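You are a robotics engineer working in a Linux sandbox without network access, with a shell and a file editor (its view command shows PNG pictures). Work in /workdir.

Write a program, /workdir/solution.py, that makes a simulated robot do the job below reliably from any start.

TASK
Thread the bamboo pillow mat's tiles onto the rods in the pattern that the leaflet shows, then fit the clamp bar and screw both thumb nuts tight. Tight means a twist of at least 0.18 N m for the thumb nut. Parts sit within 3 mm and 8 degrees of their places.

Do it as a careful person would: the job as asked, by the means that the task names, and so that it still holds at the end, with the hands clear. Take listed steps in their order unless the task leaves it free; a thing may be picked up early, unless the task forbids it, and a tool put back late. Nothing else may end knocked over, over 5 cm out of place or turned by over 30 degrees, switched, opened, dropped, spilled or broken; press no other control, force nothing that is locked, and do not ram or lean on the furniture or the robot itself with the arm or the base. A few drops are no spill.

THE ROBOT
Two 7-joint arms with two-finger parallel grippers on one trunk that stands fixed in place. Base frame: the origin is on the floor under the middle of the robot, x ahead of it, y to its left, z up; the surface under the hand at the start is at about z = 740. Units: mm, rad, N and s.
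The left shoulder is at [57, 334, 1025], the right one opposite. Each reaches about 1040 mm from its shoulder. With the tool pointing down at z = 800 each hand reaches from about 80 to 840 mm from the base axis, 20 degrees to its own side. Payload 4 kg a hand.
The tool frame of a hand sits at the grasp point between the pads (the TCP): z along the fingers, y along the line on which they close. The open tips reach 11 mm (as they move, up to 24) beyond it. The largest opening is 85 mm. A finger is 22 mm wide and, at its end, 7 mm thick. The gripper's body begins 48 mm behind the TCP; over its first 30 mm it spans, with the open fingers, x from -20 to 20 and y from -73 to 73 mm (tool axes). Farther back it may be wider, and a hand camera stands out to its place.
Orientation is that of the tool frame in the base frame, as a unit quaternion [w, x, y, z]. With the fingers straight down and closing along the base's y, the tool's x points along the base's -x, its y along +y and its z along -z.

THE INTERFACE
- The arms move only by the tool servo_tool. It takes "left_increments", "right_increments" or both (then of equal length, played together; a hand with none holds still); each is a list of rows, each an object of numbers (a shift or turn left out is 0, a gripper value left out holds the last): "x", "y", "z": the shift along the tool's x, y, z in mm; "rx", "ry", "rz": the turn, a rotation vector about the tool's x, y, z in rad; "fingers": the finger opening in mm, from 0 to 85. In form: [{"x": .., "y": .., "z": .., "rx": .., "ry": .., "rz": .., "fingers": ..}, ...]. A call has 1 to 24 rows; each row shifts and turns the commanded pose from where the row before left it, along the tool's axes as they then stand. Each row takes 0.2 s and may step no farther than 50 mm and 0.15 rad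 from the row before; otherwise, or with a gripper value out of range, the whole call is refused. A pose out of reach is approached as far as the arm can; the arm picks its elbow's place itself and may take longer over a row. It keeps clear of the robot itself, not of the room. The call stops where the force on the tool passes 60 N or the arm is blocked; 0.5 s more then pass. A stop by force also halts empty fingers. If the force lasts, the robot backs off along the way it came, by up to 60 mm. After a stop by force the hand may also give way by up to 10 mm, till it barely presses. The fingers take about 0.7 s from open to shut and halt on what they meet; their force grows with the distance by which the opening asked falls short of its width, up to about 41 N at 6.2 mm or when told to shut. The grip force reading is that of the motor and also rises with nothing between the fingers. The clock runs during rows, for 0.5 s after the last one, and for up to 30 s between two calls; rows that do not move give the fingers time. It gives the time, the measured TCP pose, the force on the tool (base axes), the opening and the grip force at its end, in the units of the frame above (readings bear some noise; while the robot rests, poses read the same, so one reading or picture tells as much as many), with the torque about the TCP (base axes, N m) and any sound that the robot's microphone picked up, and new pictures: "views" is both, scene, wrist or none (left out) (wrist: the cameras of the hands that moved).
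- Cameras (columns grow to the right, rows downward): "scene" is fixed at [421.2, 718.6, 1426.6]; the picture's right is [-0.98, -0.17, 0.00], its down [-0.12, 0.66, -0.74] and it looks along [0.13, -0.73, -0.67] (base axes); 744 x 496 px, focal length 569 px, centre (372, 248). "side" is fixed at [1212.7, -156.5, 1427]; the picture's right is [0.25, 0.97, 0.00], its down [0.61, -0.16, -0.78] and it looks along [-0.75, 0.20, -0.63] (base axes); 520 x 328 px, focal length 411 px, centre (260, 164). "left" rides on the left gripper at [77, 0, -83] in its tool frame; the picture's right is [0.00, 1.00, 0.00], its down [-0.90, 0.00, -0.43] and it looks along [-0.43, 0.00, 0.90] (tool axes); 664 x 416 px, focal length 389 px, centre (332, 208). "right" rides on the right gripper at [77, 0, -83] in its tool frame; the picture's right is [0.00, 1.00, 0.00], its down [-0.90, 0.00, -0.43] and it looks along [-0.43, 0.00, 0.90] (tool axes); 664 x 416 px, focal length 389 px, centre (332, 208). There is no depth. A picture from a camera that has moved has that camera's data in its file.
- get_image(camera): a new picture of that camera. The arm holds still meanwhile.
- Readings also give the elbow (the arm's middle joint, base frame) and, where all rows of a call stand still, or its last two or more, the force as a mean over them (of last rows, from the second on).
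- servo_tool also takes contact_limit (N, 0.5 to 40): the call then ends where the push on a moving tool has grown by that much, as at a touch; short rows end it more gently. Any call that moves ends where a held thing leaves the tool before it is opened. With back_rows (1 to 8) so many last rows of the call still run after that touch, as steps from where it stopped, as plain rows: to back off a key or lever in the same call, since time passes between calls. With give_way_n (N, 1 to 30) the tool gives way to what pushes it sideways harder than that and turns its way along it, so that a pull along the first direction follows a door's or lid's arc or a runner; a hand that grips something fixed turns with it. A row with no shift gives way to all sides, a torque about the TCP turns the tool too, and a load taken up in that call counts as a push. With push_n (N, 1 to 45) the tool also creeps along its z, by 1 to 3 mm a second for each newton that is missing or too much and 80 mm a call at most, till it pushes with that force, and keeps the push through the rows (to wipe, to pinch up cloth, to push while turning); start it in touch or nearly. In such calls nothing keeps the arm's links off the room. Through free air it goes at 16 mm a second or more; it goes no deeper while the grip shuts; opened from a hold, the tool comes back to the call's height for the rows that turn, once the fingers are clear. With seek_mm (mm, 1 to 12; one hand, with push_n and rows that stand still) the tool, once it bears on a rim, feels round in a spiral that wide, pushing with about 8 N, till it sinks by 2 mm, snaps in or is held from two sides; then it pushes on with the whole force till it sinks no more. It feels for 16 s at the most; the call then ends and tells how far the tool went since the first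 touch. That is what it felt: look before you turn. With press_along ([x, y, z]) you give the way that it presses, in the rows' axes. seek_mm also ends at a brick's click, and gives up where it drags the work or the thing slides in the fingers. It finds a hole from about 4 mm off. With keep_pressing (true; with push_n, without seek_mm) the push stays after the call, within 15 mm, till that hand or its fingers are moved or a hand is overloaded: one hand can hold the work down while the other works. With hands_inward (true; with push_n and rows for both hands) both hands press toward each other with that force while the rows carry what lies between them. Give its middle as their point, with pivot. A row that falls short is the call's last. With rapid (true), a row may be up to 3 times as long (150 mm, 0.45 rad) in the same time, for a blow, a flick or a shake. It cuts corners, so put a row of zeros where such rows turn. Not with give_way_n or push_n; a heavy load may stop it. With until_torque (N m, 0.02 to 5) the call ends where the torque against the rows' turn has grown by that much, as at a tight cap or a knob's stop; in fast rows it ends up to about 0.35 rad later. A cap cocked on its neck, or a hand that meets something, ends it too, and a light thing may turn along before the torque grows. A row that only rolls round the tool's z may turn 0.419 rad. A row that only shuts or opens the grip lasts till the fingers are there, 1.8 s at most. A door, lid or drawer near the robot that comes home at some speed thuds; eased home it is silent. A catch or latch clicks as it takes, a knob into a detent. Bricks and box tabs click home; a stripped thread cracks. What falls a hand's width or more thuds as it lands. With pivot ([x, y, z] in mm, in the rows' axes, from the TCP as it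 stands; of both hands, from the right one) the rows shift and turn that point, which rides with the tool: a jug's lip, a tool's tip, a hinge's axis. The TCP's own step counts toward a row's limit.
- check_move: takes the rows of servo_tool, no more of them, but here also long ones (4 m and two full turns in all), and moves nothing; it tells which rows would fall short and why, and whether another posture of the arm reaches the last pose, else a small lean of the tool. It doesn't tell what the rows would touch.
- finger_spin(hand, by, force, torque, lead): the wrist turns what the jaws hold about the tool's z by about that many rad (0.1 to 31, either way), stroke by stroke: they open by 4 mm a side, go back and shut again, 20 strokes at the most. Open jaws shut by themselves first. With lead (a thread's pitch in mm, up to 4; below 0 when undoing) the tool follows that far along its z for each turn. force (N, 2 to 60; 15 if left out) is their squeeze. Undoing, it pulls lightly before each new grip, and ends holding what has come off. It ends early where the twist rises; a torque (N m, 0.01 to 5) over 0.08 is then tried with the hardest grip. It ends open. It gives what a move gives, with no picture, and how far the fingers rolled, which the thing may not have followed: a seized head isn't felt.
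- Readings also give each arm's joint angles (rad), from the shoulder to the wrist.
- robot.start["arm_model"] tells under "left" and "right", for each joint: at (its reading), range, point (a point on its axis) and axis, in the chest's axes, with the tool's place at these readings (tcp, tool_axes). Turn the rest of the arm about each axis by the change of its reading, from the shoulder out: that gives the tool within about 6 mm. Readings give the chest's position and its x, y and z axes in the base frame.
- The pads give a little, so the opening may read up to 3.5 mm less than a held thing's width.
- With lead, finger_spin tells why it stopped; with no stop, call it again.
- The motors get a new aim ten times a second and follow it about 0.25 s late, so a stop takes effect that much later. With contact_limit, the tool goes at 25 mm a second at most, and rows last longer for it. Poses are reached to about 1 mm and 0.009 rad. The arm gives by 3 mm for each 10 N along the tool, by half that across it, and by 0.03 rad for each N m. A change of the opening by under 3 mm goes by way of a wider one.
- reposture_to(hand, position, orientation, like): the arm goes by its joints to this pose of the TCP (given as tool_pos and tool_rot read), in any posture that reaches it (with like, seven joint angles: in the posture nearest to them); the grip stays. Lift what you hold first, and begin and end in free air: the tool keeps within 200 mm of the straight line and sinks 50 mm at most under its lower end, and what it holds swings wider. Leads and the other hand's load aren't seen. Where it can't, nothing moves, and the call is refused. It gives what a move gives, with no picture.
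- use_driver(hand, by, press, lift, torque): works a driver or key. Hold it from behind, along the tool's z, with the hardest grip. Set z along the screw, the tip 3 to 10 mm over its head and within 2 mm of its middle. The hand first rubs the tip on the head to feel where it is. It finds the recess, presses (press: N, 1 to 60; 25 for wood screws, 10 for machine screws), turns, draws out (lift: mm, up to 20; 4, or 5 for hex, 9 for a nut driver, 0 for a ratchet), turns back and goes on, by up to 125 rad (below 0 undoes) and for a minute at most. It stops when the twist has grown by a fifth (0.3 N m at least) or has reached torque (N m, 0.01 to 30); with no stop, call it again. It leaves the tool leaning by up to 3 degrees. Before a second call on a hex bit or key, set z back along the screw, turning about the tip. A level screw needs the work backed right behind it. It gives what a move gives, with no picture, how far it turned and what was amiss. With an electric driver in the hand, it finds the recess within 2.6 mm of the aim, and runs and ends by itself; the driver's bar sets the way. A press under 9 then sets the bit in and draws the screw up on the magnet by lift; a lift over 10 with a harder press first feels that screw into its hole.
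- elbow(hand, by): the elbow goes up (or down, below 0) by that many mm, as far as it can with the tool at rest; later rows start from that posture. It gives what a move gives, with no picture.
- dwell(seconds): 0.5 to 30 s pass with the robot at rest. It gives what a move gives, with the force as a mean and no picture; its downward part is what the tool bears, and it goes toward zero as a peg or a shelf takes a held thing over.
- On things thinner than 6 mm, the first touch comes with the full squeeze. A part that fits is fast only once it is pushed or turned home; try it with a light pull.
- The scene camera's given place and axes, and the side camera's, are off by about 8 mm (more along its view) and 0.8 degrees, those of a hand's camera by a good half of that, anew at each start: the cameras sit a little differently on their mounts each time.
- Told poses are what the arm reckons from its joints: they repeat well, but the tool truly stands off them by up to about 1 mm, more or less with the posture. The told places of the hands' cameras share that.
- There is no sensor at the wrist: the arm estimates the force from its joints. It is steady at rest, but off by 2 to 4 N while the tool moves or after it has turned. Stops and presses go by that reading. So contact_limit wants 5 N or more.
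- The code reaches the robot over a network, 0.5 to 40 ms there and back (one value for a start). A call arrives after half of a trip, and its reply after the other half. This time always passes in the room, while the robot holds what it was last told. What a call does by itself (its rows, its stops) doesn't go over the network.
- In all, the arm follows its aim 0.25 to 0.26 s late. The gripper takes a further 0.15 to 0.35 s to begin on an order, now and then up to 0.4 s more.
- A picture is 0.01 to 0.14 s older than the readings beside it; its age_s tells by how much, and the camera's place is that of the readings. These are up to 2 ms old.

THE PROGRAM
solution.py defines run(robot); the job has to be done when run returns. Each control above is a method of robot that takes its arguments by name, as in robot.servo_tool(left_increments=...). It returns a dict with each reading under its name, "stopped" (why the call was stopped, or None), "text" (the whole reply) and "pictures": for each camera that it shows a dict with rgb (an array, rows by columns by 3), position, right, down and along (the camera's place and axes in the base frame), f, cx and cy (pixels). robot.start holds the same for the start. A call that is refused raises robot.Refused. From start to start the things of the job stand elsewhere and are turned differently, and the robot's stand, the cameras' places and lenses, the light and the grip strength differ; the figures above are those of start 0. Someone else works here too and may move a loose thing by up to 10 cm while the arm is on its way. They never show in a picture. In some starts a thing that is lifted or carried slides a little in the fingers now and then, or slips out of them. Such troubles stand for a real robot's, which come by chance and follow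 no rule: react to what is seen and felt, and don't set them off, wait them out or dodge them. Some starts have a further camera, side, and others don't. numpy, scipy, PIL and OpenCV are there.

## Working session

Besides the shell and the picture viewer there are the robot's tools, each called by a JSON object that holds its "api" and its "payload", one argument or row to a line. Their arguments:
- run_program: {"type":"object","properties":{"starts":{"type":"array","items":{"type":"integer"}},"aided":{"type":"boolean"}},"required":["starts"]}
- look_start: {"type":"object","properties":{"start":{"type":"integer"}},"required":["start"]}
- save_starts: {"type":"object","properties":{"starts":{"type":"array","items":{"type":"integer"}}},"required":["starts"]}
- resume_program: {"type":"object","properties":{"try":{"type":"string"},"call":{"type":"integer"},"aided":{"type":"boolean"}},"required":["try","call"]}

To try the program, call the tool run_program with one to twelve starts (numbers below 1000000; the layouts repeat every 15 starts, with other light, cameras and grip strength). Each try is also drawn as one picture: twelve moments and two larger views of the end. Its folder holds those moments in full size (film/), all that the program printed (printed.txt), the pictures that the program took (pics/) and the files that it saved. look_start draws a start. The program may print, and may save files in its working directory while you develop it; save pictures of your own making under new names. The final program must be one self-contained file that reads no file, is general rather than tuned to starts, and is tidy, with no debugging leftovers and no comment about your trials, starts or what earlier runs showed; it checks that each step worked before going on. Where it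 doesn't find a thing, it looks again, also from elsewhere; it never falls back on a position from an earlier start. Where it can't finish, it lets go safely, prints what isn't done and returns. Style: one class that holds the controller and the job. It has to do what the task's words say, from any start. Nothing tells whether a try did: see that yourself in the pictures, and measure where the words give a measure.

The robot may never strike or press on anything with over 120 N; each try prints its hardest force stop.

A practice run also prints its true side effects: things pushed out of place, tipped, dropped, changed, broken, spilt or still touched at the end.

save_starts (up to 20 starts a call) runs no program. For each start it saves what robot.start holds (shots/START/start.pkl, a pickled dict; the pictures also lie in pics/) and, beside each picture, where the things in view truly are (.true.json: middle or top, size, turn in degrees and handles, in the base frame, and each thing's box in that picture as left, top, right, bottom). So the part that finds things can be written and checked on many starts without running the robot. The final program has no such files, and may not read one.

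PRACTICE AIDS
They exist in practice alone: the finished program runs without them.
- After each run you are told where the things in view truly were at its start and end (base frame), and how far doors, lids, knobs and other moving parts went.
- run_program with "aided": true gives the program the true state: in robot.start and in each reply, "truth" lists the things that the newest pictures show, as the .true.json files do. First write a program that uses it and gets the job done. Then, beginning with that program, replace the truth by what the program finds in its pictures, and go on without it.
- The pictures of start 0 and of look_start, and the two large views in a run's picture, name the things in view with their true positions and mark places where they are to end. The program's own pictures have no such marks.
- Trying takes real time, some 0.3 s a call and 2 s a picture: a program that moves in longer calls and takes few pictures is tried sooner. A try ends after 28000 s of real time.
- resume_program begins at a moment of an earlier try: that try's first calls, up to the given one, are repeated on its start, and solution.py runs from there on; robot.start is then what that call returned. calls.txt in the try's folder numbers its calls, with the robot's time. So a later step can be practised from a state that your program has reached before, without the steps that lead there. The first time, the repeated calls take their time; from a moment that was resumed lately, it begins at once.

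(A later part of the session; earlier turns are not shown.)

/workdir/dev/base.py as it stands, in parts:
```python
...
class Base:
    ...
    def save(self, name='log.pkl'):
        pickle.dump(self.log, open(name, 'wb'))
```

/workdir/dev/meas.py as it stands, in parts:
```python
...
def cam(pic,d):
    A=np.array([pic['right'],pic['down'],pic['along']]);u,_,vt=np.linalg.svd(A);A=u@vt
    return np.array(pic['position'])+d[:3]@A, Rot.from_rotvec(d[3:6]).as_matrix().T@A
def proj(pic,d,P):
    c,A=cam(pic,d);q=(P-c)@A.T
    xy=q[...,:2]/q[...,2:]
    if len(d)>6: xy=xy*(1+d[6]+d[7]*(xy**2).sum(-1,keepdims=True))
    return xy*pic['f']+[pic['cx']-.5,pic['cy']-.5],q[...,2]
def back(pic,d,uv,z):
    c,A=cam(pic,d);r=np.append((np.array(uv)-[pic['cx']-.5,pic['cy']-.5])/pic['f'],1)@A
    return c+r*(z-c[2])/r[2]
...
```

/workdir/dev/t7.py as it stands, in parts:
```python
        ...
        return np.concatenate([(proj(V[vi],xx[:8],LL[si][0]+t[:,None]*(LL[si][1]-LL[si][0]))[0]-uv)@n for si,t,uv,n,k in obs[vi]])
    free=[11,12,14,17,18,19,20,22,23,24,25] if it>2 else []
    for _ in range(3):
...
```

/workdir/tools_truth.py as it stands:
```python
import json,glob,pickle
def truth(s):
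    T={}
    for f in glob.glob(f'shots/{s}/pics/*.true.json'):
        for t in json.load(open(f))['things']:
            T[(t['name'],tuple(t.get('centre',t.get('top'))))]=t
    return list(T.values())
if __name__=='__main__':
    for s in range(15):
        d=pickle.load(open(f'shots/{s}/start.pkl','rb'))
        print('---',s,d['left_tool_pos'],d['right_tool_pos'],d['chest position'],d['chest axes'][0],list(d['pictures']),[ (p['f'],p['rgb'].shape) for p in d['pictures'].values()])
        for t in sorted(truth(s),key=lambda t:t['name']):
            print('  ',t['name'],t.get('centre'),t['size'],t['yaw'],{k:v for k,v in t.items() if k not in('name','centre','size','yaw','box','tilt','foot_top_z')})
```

```bash
cd /workdir/dev; sed -i 's/free=\[11,12,14/free=[12,14/' t7.py; python3 t7.py | head -16; cat > t8.py <<'E'
from meas import *
V,D,x=pickle.load(open('x6.pkl','rb'))
o=np.array([549,46.5,740]);R=Rot.from_rotvec([0,0,-np.pi/2]).as_matrix()
def onrod(vi,uv):
    c,A=cam(V[vi],D[vi]);r=np.append((np.array(uv)-[331.5,207.5])/V[vi]['f'],1)@A
    return ((c+r*(549-c[0])/r[0]-o)@R).round(1)
print(onrod(4,(295.8,252.3)),onrod(4,(362,279.8)),onrod(4,(361.3,255)))
# holes by dark centroid
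def holes(pic):
    g=np.log(cv2.GaussianBlur(pic['rgb'].astype(np.float32).mean(2),(0,0),.7)+5)
    bg=cv2.morphologyEx(g,cv2.MORPH_CLOSE,cv2.getStructuringElement(2,(19,19)))
    n,l,st,c=cv2.connectedComponentsWithStats((bg-g>.5).astype('uint8'))
    return [(c[i],st[i,4]) for i in range(1,n) if 8<st[i,4]<300 and st[i,4]>.6*st[i,2]*st[i,3]]
def ray(vi,uv):
    c,A=cam(V[vi],D[vi]);r=np.append((np.array(uv)-[331.5,207.5])/V[vi]['f'],1)@A;return c,r/np.linalg.norm(r)
H=[[(h,a) for h,a in holes(v)] for v in V]
for z0,sel in((750,lambda p:590<p[0]<680 and -70<p[1]<160),(770,lambda p:p[1]>170 or p[0]<490)):
    P=[(back(V[vi],D[vi],h,z0),vi,h,a) for vi in range(len(V)) for h,a in H[vi]]
    P=[p for p in P if sel(p[0])];used=set();out=[]
    for i,p in enumerate(P):
        if i in used:continue
        g=[j for j,q in enumerate(P) if np.linalg.norm(q[0]-p[0])<4];used|=set(g)
        if len(g)<5:continue
        M=np.zeros((3,3));b=np.zeros(3)
        for j in g:
            c,r=ray(P[j][1],P[j][2]);Q=np.eye(3)-np.outer(r,r);M+=Q;b+=Q@c
        X=np.linalg.solve(M,b)
        dia=[]
        for j in g:
            c,r=ray(P[j][1],P[j][2]);z=proj(V[P[j][1]],D[P[j][1]],X)[1];d=np.linalg.norm(X-c)
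            dia.append(2*np.sqrt(P[j][3]*(z/388.7)**2*(z/d)/abs(r[2])/np.pi))
        out.append((X.round(1).tolist(),len(g),np.median(dia).round(1)))
    for t in sorted(out,key=lambda t:t[0][1]):print(t)
E
python3 t8.py
```

```text
[0.28 0.17 0.14 0.17 0.13 0.2  0.19 0.21 0.16 0.14 0.25 0.19 0.16 0.18] 0.0 {'x': 549.0, 'y': 46.5, 'yaw': -1.57, 'H': 16.0, 'r': 2.16, 'pitch': 26.0, 'rr': 2.31, 'ry': 0.0, 'rx': 0.0, 'mx0': -102.12, 'mx1': -71.58, 'my0': -33.21, 'my1': -16.88, 'mz': 0.3, 'L0': 110.15, 'L1': 108.92, 'W': 37.44, 'rb': 1.54}
[[ 2.2  1.9 -1.   4.2  0.1 -5.6]
 [ 1.7  0.2 -0.6  0.3  1.9 -4.7]
 [ 1.5  0.2 -0.7 -0.6  2.  -4.3]
 [ 1.2 -0.1 -0.7 -0.7  3.2 -4.4]
 [ 1.2 -0.1 -0.4 -1.   3.5 -3.8]
 [ 1.5  0.1 -0.3 -0.9  7.8 -1.6]
 [ 1.5  0.1 -0.8  0.1  1.5 -4.2]
 [ 2.   0.5 -1.1  1.4  0.5 -4.7]
 [ 1.2  0.6 -0.7  1.6  2.6 -4. ]
 [ 1.9  0.4 -0.5  1.3  0.5 -3.9]
 [ 1.9  1.5 -0.8  4.2  0.5 -4.1]
 [ 0.4  1.  -1.2  4.4  3.7 -3.5]
 [ 0.8  0.2 -1.3  2.5  4.5 -2.9]
 [ 0.8  0.3 -1.   2.7  6.1 -1.8]]
0 b0:0.3/0.2 b3:0.0/0.1 b5:-0.0/0.1 b7:-0.1/0.1 m8:-0.2/0.0 m9:-0.2/0.0 m10:0.2/0.0 m11:-0.1/0.0 r12:-0.1/0.2 r13:1.4/0.4 r14:0.3/0.2 r15:0.9/0.9 r16:0.3/0.2 r17:0.8/0.3 r18:0.4/0.0 r19:1.2/0.4 r20:1.0/0.2 r21:0.2/0.1 r22:1.6/0.4 r23:0.5/0.2 r24:0.4/0.4 r25:0.1/0.4
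[-51.7   0.  147.4] [-77.8   0.  159.2] [-77.9   0.  148.3]
([646.4, -8.7, 752.7], 11, np.float64(6.0))
([643.8, 17.3, 752.7], 12, np.float64(6.0))
([640.5, 43.2, 753.5], 9, np.float64(5.9))
([638.1, 69.1, 752.9], 13, np.float64(6.0))
([635.5, 95.2, 752.5], 12, np.float64(6.0))
([632.6, 120.8, 752.9], 11, np.float64(6.0))
([629.9, 146.6, 753.0], 11, np.float64(6.0))
([484.0, -158.0, 769.4], 5, np.float64(5.9))
([454.7, 29.1, 770.2], 7, np.float64(5.7))
([472.5, 47.4, 769.7], 12, np.float64(5.9))
([617.2, 198.6, 769.8], 11, np.float64(5.7))
([643.1, 199.6, 770.1], 10, np.float64(5.6))
([664.1, 239.4, 770.1], 7, np.float64(5.6))
([520.5, 260.1, 769.5], 11, np.float64(6.0))
([672.1, 264.0, 770.2], 8, np.float64(5.5))
([536.0, 281.1, 769.5], 10, np.float64(6.1))
([471.0, 300.8, 769.4], 6, np.float64(6.2))
([684.8, 312.5, 769.9], 8, np.float64(5.3))
([660.0, 321.1, 770.4], 8, np.float64(5.5))
```

```bash
cd /workdir/dev; cat > t9.py <<'E'
from meas import *
L3=pickle.load(open('../runs/003_start4/log.pkl','rb'))
d=np.array([1.5,.2,-.7,0,.002,-.0045])
B=lambda k,uv,z,d=d:back(L3[k]['pic'],d,uv,z)
a,b,h=B(11,(226.2,126.2),752),B(11,(234.5,167.8),752),B(11,(191.2,153.5),752)
print('bar w',np.linalg.norm(a-b),'end',np.linalg.norm((a+b)/2-h),h)
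for z in(750,752,754): print(z,B(11,(234.5,167.8),z)[:2],B(11,(240.2,157.5),740)[:2])
z0=np.zeros(6)
l,r,c=B(13,(382,277),750,z0),B(13,(444,277),750,z0),B(13,(413.3,279.5),750,z0)
print('nut',np.linalg.norm(l-r),c,[(z,(B(13,(413,253.7),z,z0)-B(13,(413,242.5),740,z0)).round(1)) for z in(748,750,752)])
# leaflet from scene + hand pictures
S=pickle.load(open('../shots/4/start.pkl','rb'))['pictures']
def tri(obs):
    M=np.zeros((3,3));b=np.zeros(3)
    for pic,dd,uv in obs:
        c,A=cam(pic,dd);r=np.append((np.array(uv)-[pic['cx']-.5,pic['cy']-.5])/pic['f'],1)@A;r/=np.linalg.norm(r);Q=np.eye(3)-np.outer(r,r);M+=Q;b+=Q@c
    return np.linalg.solve(M,b).round(1)
from PIL import Image
W=Image.new('RGB',(1328,832))
W.paste(Image.fromarray(L3[4]['pic']['rgb'][208:]).resize((1328,416)),(0,0));W.paste(Image.fromarray(L3[0]['pic']['rgb'][208:]).resize((1328,416)),(0,416));W.save('../v/a.png')
E
python3 t9.py
```

```text
bar w 17.296752430341694 end 16.342853941635113 [630.737 145.937 752.   ]
750 [637.446 162.31 ] [636.263 162.684]
752 [636.723 162.831] [636.263 162.684]
754 [636.    163.352] [636.263 162.684]
nut 29.657428809409165 [634.426 -80.14  750.   ] [(748, array([ 1.3, -1.4,  8. ])), (750, array([ 0.1, -1.9, 10. ])), (752, array([-1.2, -2.4, 12. ]))]
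```

View /workdir/v/a.png

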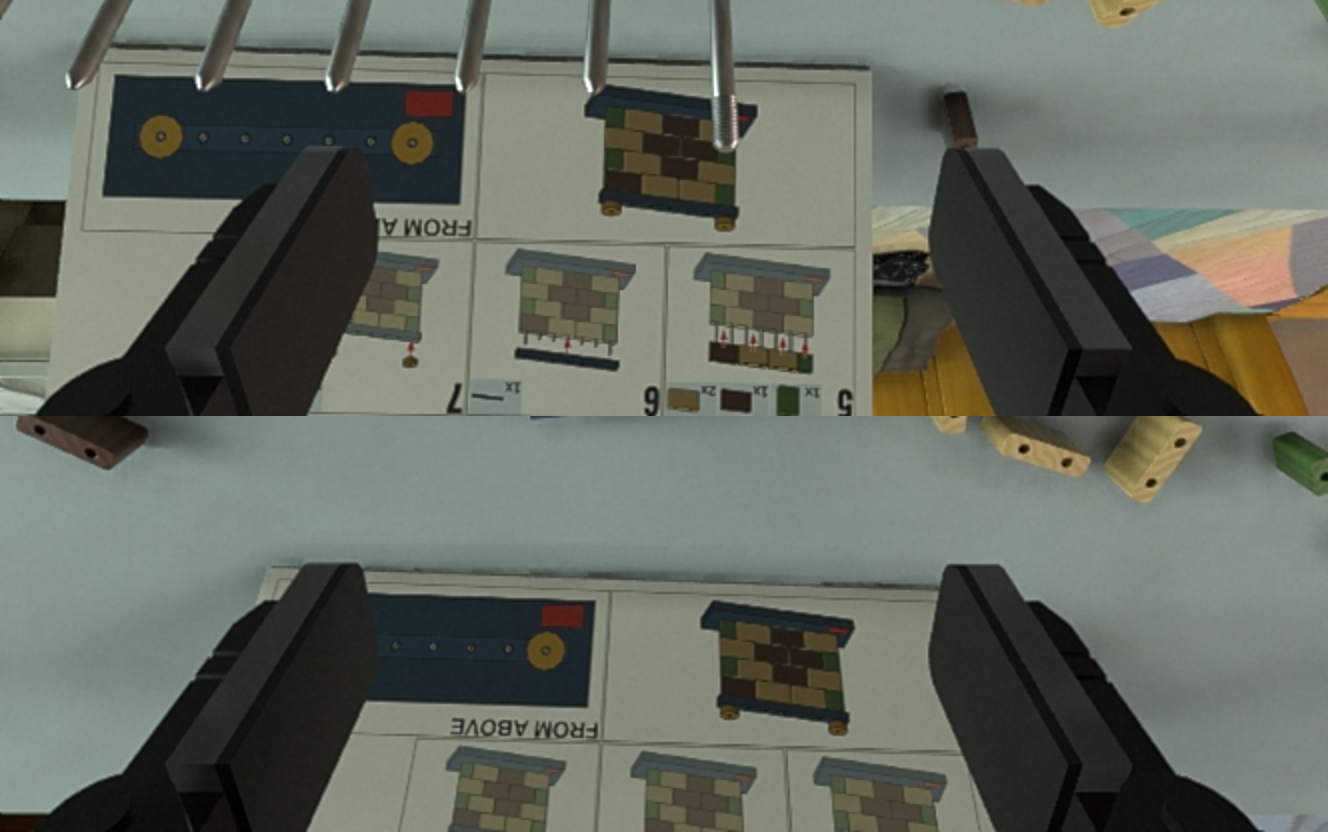

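```bash
cd /workdir/dev; cat >> t9.py <<'E'
s=lambda u,v:(S['scene'],ds,(50+u/5-.5,10+v/5-.5))
a=lambda u,v:(L3[4]['pic'],d,(u/2-.5,208+v/2-.5))
b=lambda u,v:(L3[0]['pic'],d,(u/2-.5,208+v/2-.5))
pts=dict(footL=((640,1395),(871,68),None),footR=((1390,820),None,(272,151)),b0=((1063,1018),(466,86),(596,185)),b1=((1357,803),(116,75),None),b2=((1284,655),(103,195),None),b3=((980,862),(460,204),(588,291)),n0=((1070,907),(412,143),(546,234)),n1=((1280,757),(161,137),None))
def model(g):
    x,y,yaw,lean,W,Hh,u0,u1,v0,v1,n0,n1=g
    R=Rot.from_rotvec([0,0,yaw]).as_matrix()
    f=lambda u,v:np.array([x,y,740])+R@[v*np.sin(lean),u,v*np.cos(lean)]
    return dict(footL=f(W,0),footR=f(-W,0),b0=f(u1,v0),b1=f(u0,v0),b2=f(u0,v1),b3=f(u1,v1),n0=f(n0,(v0+v1)/2),n1=f(n1,(v0+v1)/2),topL=f(W,Hh),topR=f(-W,Hh))
pts['topL']=((85,488),None,None);pts['topR']=((1032,88),None,None)
def res(g):
    global ds
    ds=g[12:];M=model(g[:12]);o=[ds[:3]/8,ds[3:]/.014]
    for k,v in pts.items():
        for fn,uv in zip((s,a,b),v):
            if uv: pic,dd,px=fn(*uv);o.append(proj(pic,dd,M[k])[0]-px)
    return np.concatenate(o)
r=least_squares(res,[760,0,0,.5,210,320,-190,0,10,90,-30,-160,0,0,0,0,0,0]);print(r.x,np.abs(r.fun).max())
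E
python3 t9.py | tail -2
cat > t10.py <<'E'
import pickle,numpy as np,cv2
out=[]
for s,h in [(2,'left'),(9,'left'),(13,'left'),(8,'right'),(11,'left'),(7,'left')]:
    im=pickle.load(open(f'../shots/{s}/start.pkl','rb'))['pictures'][h]['rgb']
    g=np.log(cv2.GaussianBlur(im.astype(np.float32),(0,0),.8)+6)
    a=g[...,0]-g[...,1];b=g[...,2]-g[...,1]
    a-=np.median(a[:260]);b-=np.median(b[:260])
    H,_,_=np.histogram2d(b.ravel(),a.ravel(),bins=(200,200),range=((-1.5,.7),(-.8,1.4)))
    H=(np.clip(np.log1p(H)/4,0,1)*255).astype('uint8');H=cv2.cvtColor(cv2.resize(H,(440,440),interpolation=0),8)
    for t in np.arange(-1.4,1.5,.2):
        cv2.line(H,(int((t+.8)*200),0),(int((t+.8)*200),440),(0,0,160) if abs(t)<.01 else (60,40,0));cv2.line(H,(0,int((t+1.5)*200)),(440,int((t+1.5)*200)),(0,0,160) if abs(t)<.01 else (60,40,0))
    out.append(H)
cv2.imwrite('../v/a.png',np.vstack([np.hstack(out[:3]),np.hstack(out[3:])]))
E
python3 t10.py
```

```text
[ 771.773   17.799   -0.04     0.506  210.231  303.313 -196.064  -10.37    16.872   79.356  -37.437 -169.384    1.963    7.415   -7.588    0.
    0.001   -0.004] 1.4448448049372473
```

View /workdir/v/a.png

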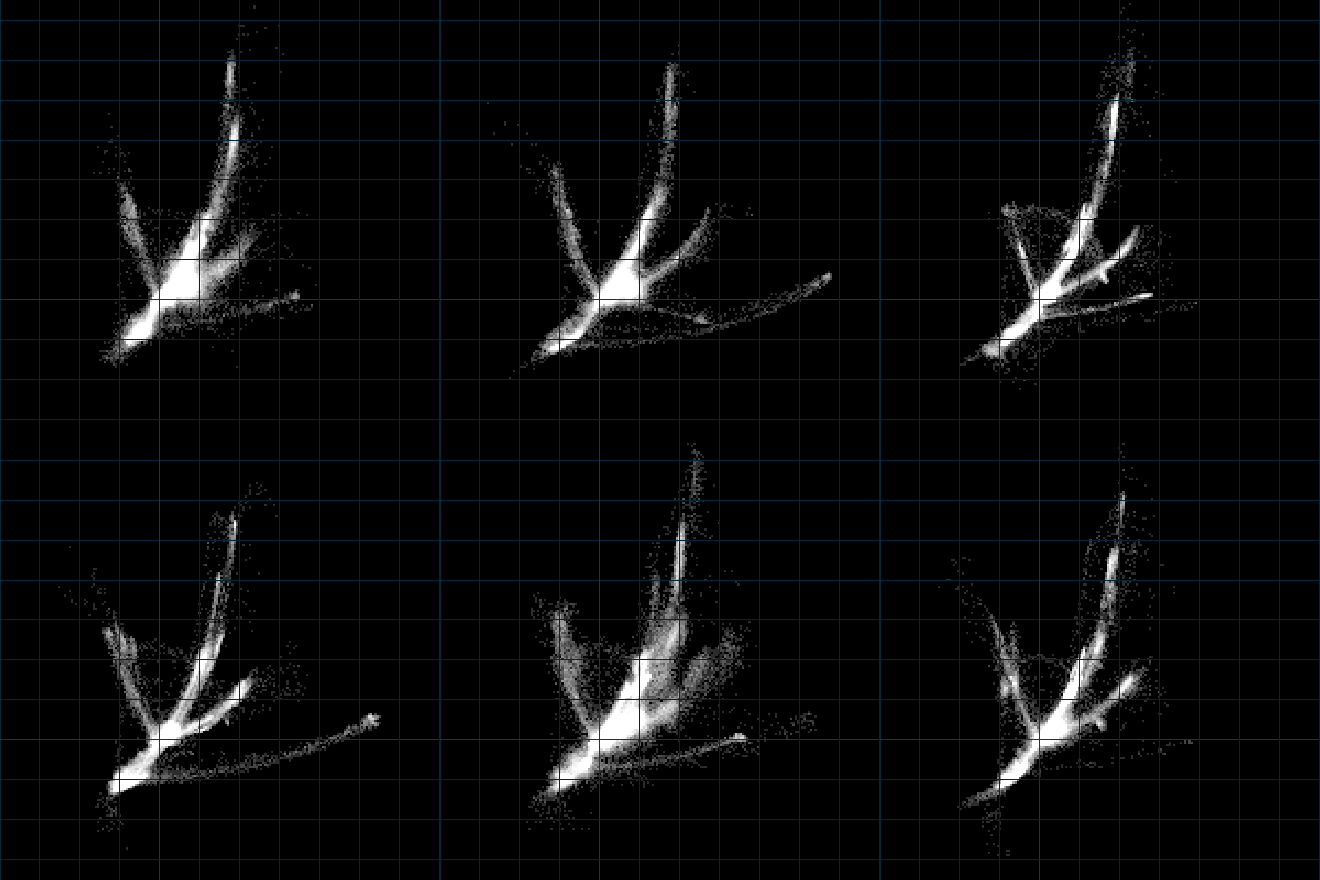

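```bash
cd /workdir
cd dev; cat > p1_vision.py <<'E'
"""Builds the bamboo pillow mat: four rows of tiles, the clamp bar and two thumb nuts.

Lengths are in mm and angles in rad. The block's frame has its origin on the table under the
middle rod, with x along the rods and away from the red mark. A part's frame has its origin in
the middle of its underside, with x along its length and z along its holes.
"""
from types import SimpleNamespace as Record

import cv2
import numpy as np
from scipy.ndimage import map_coordinates
from scipy.spatial.transform import Rotation

PI = np.pi
UP = np.array([0.0, 0.0, 1.0])
TABLE = 740.0

# The leaflet's pattern: rows from the bottom up, each from the red mark on.
PATTERN = (("light", "dark", "light", "green"),
           ("green", "dark", "dark", "light"),
           ("light", "dark", "light", "green"),
           ("green", "light", "light", "dark"))

PITCH = 26.0
RODS = PITCH * np.arange(-3, 4)
ROD_TOPS = np.array([160.0, 148, 148, 148, 148, 148, 160])
ROD_RADIUS = 2.3
BASE = 16.0
BLOCK = np.array([[-110.1, -37.45, 0], [108.9, 37.45, BASE]])
MARK = np.array([[-102.1, -33.2, BASE + 0.3], [-71.6, -16.9, BASE + 0.3]])

# Size, places of the holes, their radius, the radius of the upright corners, and colour.
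PARTS = {
    "light": Record(size=(50, 13, 30), holes=(-13, 13), bore=3.0, corner=2.5, colour="yellow"),
    "dark": Record(size=(50, 13, 30), holes=(-13, 13), bore=3.0, corner=2.5, colour="brown"),
    "green": Record(size=(24, 13, 30), holes=(0,), bore=3.0, corner=2.5, colour="green"),
    "bar": Record(size=(188, 17, 12), holes=tuple(RODS), bore=3.0, corner=0.0, colour="blue"),
    "nut": Record(size=(29.5, 29.5, 10), holes=(0,), bore=2.4, corner=14.75, colour="yellow"),
}

# Hue range in degrees and least saturation, both taken against the table's colour.
COLOURS = {"green": (-145, -90, 0.16), "yellow": (-90, -49, 0.22), "brown": (-49, -14, 0.17),
           "red": (-14, 20, 0.35), "blue": (105, 170, 0.12)}

# The leaflet's board, and the plan of the block printed on it, along and up the board.
BOARD = np.array([[-211.0, 0], [211, 304]])
BOARD_LEAN = 0.506
PLAN = np.array([[-196.0, 16.9], [-10.4, 79.4]])
PLAN_MARK = (-29.6, 27.2)
PLAN_NUTS = ((-37.4, 48.1), (-169.4, 48.1))


# ---------------------------------------------------------------- geometry

def turn(vector):
    return cv2.Rodrigues(np.array(vector, float))[0]


def turn_between(a, b):
    """The rotation vector, in the base frame, that takes orientation a to b."""
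    return Rotation.from_matrix(b @ a.T).as_rotvec()


def unit(v):
    return v / np.maximum(np.linalg.norm(v, axis=-1, keepdims=True), 1e-9)


def wrap(angle, period=2 * PI):
    return (angle + period / 2) % period - period / 2


def along(yaw):
    return np.array([np.cos(yaw), np.sin(yaw), 0.0])


def placed(points, at, yaw):
    return np.asarray(points, float) @ turn(yaw * UP).T + at


def grid(low, high, step=np.inf):
    """Points that fill a box; with no step, its corners."""
    axes = [np.linspace(a, b, 1 if a == b else 2 + int((b - a) // step)) for a, b in zip(low, high)]
    return np.stack(np.meshgrid(*axes), -1).reshape(-1, len(axes))


def solid(size, step=np.inf):
    return grid((-size[0] / 2, -size[1] / 2, 0), (size[0] / 2, size[1] / 2, size[2]), step)


def outline(kind, count=24):
    """Points round a part's footprint, and the outward direction at each."""
    part = PARTS[kind]
    angles = (np.arange(count) + 0.5) * 2 * PI / count
    normals = np.c_[np.cos(angles), np.sin(angles), np.zeros(count)]
    core = np.array([*part.size[:2], 0]) / 2 - [part.corner, part.corner, 0]
    return np.sign(normals) * core + part.corner * normals, normals


def body(kind):
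    ring = outline(kind)[0]
    return np.r_[ring, ring + PARTS[kind].size[2] * UP]


def on_board(points):
    u, v = np.asarray(points, float).reshape(-1, 2).T
    return np.c_[v * np.sin(BOARD_LEAN), u, v * np.cos(BOARD_LEAN)]


# ---------------------------------------------------------------- pictures

def chroma(rgb):
    logs = np.log(cv2.GaussianBlur(rgb.astype(np.float32), (0, 0), 0.8) + 6)
    return logs[..., [0, 2]] - logs[..., 1:2]


def camera(picture, mount):
    """A picture's camera, with the shift and turn on its mount (camera axes) put right."""
    u, _, vt = np.linalg.svd(np.array([picture["right"], picture["down"], picture["along"]]))
    axes = u @ vt
    return Record(at=np.array(picture["position"]) + mount[:3] @ axes, axes=turn(mount[3:]).T @ axes,
                  f=picture["f"], centre=np.array([picture["cx"], picture["cy"]]) - 0.5)


def make_view(picture, mount, table_colour):
    view = camera(picture, mount)
    view.picture = picture
    view.rgb = picture["rgb"].astype(np.float32)
    view.shade = np.log(cv2.GaussianBlur(view.rgb.mean(2), (0, 0), 0.7) + 5)
    view.chroma = chroma(view.rgb) - table_colour
    hue = np.degrees(np.arctan2(view.chroma[..., 1], view.chroma[..., 0]))
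    view.saturation = np.linalg.norm(view.chroma, axis=2)
    view.masks = {name: (hue >= low) & (hue < high) & (view.saturation > least)
                  for name, (low, high, least) in COLOURS.items()}
    view.clear = np.ones(hue.shape, bool)
    return view


def project(view, points):
    local = (points - view.at) @ view.axes.T
    return local[..., :2] / np.maximum(local[..., 2:], 1.0) * view.f + view.centre


def at_height(view, pixels, z):
    flat = (np.asarray(pixels, float) - view.centre) / view.f
    rays = np.concatenate([flat, np.ones_like(flat[..., :1])], -1) @ view.axes
    return view.at + rays * (z - view.at[2]) / np.minimum(rays[..., 2:], -1e-3)


def pixels_per_mm(view, point):
    return view.f / max((point - view.at) @ view.axes[2], 1.0)


def sample(image, pixels):
    return map_coordinates(image, [pixels[..., 1], pixels[..., 0]], order=1, mode="nearest")


def in_sight(view, pixels, border=2):
    height, width = view.clear.shape
    u, v = np.round(pixels).astype(int).T
    inside = (u >= border) & (u < width - border) & (v >= border) & (v < height - border)
    return inside & view.clear[v.clip(0, height - 1), u.clip(0, width - 1)]


def cover(view, points, mask, rim=4.0):
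    """How a convex body's silhouette lies on a mask.

    Gives the share of it that is in sight, the share of that on the mask, and the share of a
    rim around it that is on the mask too.
    """
    hull = cv2.convexHull(project(view, points).clip(-3000, 3000).astype(np.float32))[:, 0]
    rim = int(np.clip(rim * pixels_per_mm(view, points.mean(0)), 2, 14))
    low = np.maximum(hull.min(0).astype(int) - rim - 1, 0)
    high = np.minimum(hull.max(0).astype(int) + rim + 2, mask.shape[::-1])
    if (high - low).min() < 3:
        return 0.0, 0.0, 0.0
    window = np.s_[low[1]:high[1], low[0]:high[0]]
    labels = np.zeros(mask[window].shape, np.uint8)
    polygon = np.round((hull - low) * 16).astype(np.int32)
    cv2.polylines(labels, [polygon], True, 1, 2 * rim, shift=4)
    cv2.fillConvexPoly(labels, polygon, 2, shift=4)
    labels[~view.clear[window]] = 0
    inside, around = mask[window][labels == 2], mask[window][labels == 1]
    if not len(inside) or not len(around):
        return 0.0, 0.0, 0.0
    return min(len(inside) / max(cv2.contourArea(hull), 1), 1.0), inside.mean(), around.mean()


def likeness(view, points, mask, least_seen=0.8):
    seen, inside, around = cover(view, points, mask)
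    return inside - around if seen >= least_seen else -1.0


def blobs(mask, least):
    _, _, stats, centres = cv2.connectedComponentsWithStats(mask.astype(np.uint8))
    return [(centre, stat) for centre, stat in zip(centres[1:], stats[1:]) if stat[4] >= least]


def find_holes(view):
    """Small dark spots, as the pixel of their middle and the colour around them."""
    scale = pixels_per_mm(view, at_height(view, (view.centre[0], 60), TABLE + 30))
    size = 2 * int(4.2 * scale + 1.5) + 1
    kernel = cv2.getStructuringElement(cv2.MORPH_ELLIPSE, (size, size))
    depth = cv2.morphologyEx(view.shade, cv2.MORPH_BLACKHAT, kernel)
    spots = (depth > 0.28) & (depth > 0.5 * cv2.dilate(depth, kernel))
    angles = np.linspace(0, 2 * PI, 16, endpoint=False)
    ring = 4.8 * np.c_[np.cos(angles), np.sin(angles), np.zeros(16)]
    holes = []
    for centre, (_, _, width, height, area) in blobs(spots, 4):
        at = at_height(view, centre, TABLE + 20)
        pixels = project(view, at + ring)
        expected = cv2.contourArea(pixels.astype(np.float32)) * (3 / 4.8) ** 2
        if not (0.25 < area / max(expected, 1) < 2.2 and area > 0.45 * width * height):
            continue
        if in_sight(view, pixels, 0).all():
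            u, v = np.round(pixels).astype(int).T
            shares = {name: mask[v, u].mean() for name, mask in view.masks.items()}
            holes += [(centre, name) for name, share in shares.items() if share > 0.4]
    return holes


def find_parts(view):
    """The loose parts that stand on the table with their holes up."""
    holes = find_holes(view)
    found = []
    for kind, part in PARTS.items():
        mask, shape = view.masks[part.colour], body(kind)
        top = shape[shape[:, 2] > 0] * [0.94, 0.85, 1]
        spots = [at_height(view, pixel, TABLE + part.size[2]) * [1, 1, 0] + TABLE * UP
                 for pixel, colour in holes if colour == part.colour]
        guesses = []
        if len(part.holes) == 1:
            for spot in spots:
                yaws = np.arange(0, PI, PI / 30) if kind == "green" else [0.0]
                guesses.append((spot, max(yaws, key=lambda a: likeness(view, placed(shape, spot, a), mask))))
        else:
            span = part.holes[-1] - part.holes[0]
            for i, a in enumerate(spots):
                guesses += [((a + b) / 2, np.arctan2(*(b - a)[1::-1])) for b in spots[:i]
                            if abs(np.linalg.norm(b - a) - span) < 2 + 0.05 * span]
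        for at, yaw in guesses:
            seen, inside, around = cover(view, placed(shape, at, yaw), mask)
            face = cover(view, placed(top, at, yaw), mask)[1]
            if seen < 0.75 or face < 0.6 or inside - around < (0.55 if kind == "nut" else 0.3):
                continue
            face_pixels = project(view, placed(top * [0.7, 0.7, 1], at, yaw))
            brassy = np.median(sample(view.chroma[..., 1], face_pixels)) < -0.72
            if part.colour == "yellow" and brassy != (kind == "nut"):
                continue
            found.append(Record(kind=kind, at=at, yaw=yaw, size=part.size, upright=True,
                                range=np.linalg.norm(at - view.at)))
    return found


def find_marked(view):
    """Sightings of the block and of the leaflet, which both show the red mark on blue."""
    found = []
    blue = view.masks["blue"] | view.masks["red"]
    disc = np.array([[np.cos(a), np.sin(a)] for a in np.arange(8) * PI / 4]) * 10
    shapes = {"block": (grid(*BLOCK), MARK.mean(0)),
              "leaflet": (on_board(grid(*PLAN)), on_board(PLAN_MARK)[0])}
    for pixel, stat in blobs(view.masks["red"], 40):
        if not 200 < stat[4] / pixels_per_mm(view, at_height(view, pixel, TABLE + BASE)) ** 2 < 800:
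            continue
        guesses = []
        for name, (shape, mark) in shapes.items():
            spot = at_height(view, pixel, TABLE + mark[2])
            yaws = np.arange(0, 2 * PI, PI / 24)
            for _ in range(3):
                scores = [likeness(view, placed(shape - mark, spot, a), blue, 0.45) for a in yaws]
                yaw = yaws[np.argmax(scores)]
                yaws = yaw + (yaws[1] - yaws[0]) * np.linspace(-1, 1, 9)
            at = placed(-mark, spot, yaw)
            seen = cover(view, placed(shape, at, yaw), blue)[0]
            guesses.append(Record(kind=name, at=at, yaw=yaw, score=max(scores) * seen))
        block, leaflet = guesses
        printed_nut = placed(on_board(disc + PLAN_NUTS[0]), leaflet.at, leaflet.yaw)
        found.append(leaflet if cover(view, printed_nut, view.masks["yellow"])[1] > 0.4 else block)
    return [thing for thing in found if thing.score > 0.3]
E
cat > t11.py <<'E'
import pickle,sys,time
sys.path.insert(0,'..');import os;os.chdir('..')
from tools_truth import truth
exec(open('dev/p1_vision.py').read())
COL=dict(light=(255,255,0),dark=(255,0,0),green=(0,255,0),bar=(0,255,255),nut=(255,0,255))
ims=[]
for s in range(15):
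    d=pickle.load(open(f'shots/{s}/start.pkl','rb'));T=truth(s)
    for h in('left','right'):
        pic=d['pictures'][h];t0=time.time()
        v=make_view(pic,np.zeros(6),np.median(chroma(pic['rgb'])[:260].reshape(-1,2),0))
        F=find_parts(v);M=find_marked(v);t0=time.time()-t0
        im=pic['rgb'].copy()
        for f in F:
            cv2.polylines(im,[cv2.convexHull(project(v,placed(body(f.kind),f.at,f.yaw)).astype(np.int32))],True,COL[f.kind])
        for m in M:
            sh=grid(*BLOCK) if m.kind=='block' else on_board(grid(*BOARD))
            cv2.polylines(im,[cv2.convexHull(project(v,placed(sh,m.at,m.yaw)).astype(np.int32))],True,(255,255,255))
        ims.append(im)
        miss=[t['centre'][:2] for t in T if 'tile' in t['name'] and (lambda u:25<u[0]<640 and 25<u[1]<255)(project(v,np.array(t['centre']))) and not any(np.linalg.norm(f.at[:2]-t['centre'][:2])<15 for f in F)]
        print(s,h,round(t0,2),len(F),[(m.kind,m.at[:2].round().tolist(),round(np.degrees(m.yaw)),round(float(m.score),2)) for m in M],'miss',miss)
for k in range(3):
    cv2.imwrite(f'v/d{k}.png',np.vstack([np.hstack(ims[k*9+r*3:k*9+r*3+3]) for r in range(3)])[...,::-1])
E
python3 t11.py
```

```text
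0 left 0.08 10 [('block', [528.0, 61.0], 265, 0.83)] miss [[400.0, 255.0]]
0 right 0.08 8 [] miss []
1 left 0.1 12 [('block', [534.0, -34.0], 272, 0.79)] miss []
1 right 0.07 12 [('block', [545.0, -40.0], 274, 0.73)] miss []
2 left 0.06 6 [] miss []
2 right 0.09 10 [('block', [517.0, -70.0], 354, 0.88)] miss []
3 left 0.1 10 [('block', [586.0, -56.0], 188, 0.77)] miss []
3 right 0.09 14 [('block', [587.0, -64.0], 189, 0.85), ('leaflet', [847.0, 28.0], 1, 0.44)] miss []
4 left 0.09 11 [('block', [548.0, 44.0], 270, 0.89)] miss [[469.0, 375.0]]
4 right 0.06 6 [('leaflet', [781.0, 22.0], 358, 0.64)] miss []
5 left 0.08 10 [('block', [556.0, -24.0], 272, 0.77), ('leaflet', [769.0, -53.0], 1, 0.47)] miss []
5 right 0.07 10 [('leaflet', [783.0, -46.0], 358, 0.37)] miss []
6 left 0.07 8 [] miss []
6 right 0.11 15 [('block', [739.0, 62.0], 191, 0.3)] miss []
7 left 0.07 11 [] miss []
7 right 0.1 12 [('block', [603.0, 72.0], 88, 0.79), ('leaflet', [794.0, 96.0], 2, 0.52)] miss []
8 left 0.11 7 [('block', [575.0, 26.0], 272, 0.52)] miss []
8 right 0.1 11 [('block', [582.0, 16.0], 272, 0.87), ('leaflet', [762.0, 13.0], 0, 0.67)] miss [[493.0, 105.0]]
9 left 0.12 15 [('block', [635.0, 12.0], 268, 0.64)] miss [[569.0, -117.0]]
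9 right 0.11 10 [('block', [636.0, 2.0], 267, 0.87)] miss []
10 left 0.09 9 [('block', [548.0, 7.0], 262, 0.7), ('leaflet', [760.0, -70.0], 0, 0.36)] miss []
10 right 0.12 15 [('block', [551.0, -6.0], 262, 0.88), ('leaflet', [767.0, -82.0], -2, 0.83)] miss []
11 left 0.1 13 [('block', [406.0, 28.0], 202, 0.47)] miss []
11 right 0.04 1 [] miss []
12 left 0.09 12 [('block', [680.0, 34.0], 269, 0.8)] miss []
12 right 0.07 9 [('block', [688.0, 42.0], 269, 0.66)] miss []
13 left 0.08 9 [] miss []
13 right 0.05 5 [] miss []
14 left 0.07 11 [] miss []
14 right 0.07 9 [('block', [647.0, -245.0], 272, 0.9)] miss []
```

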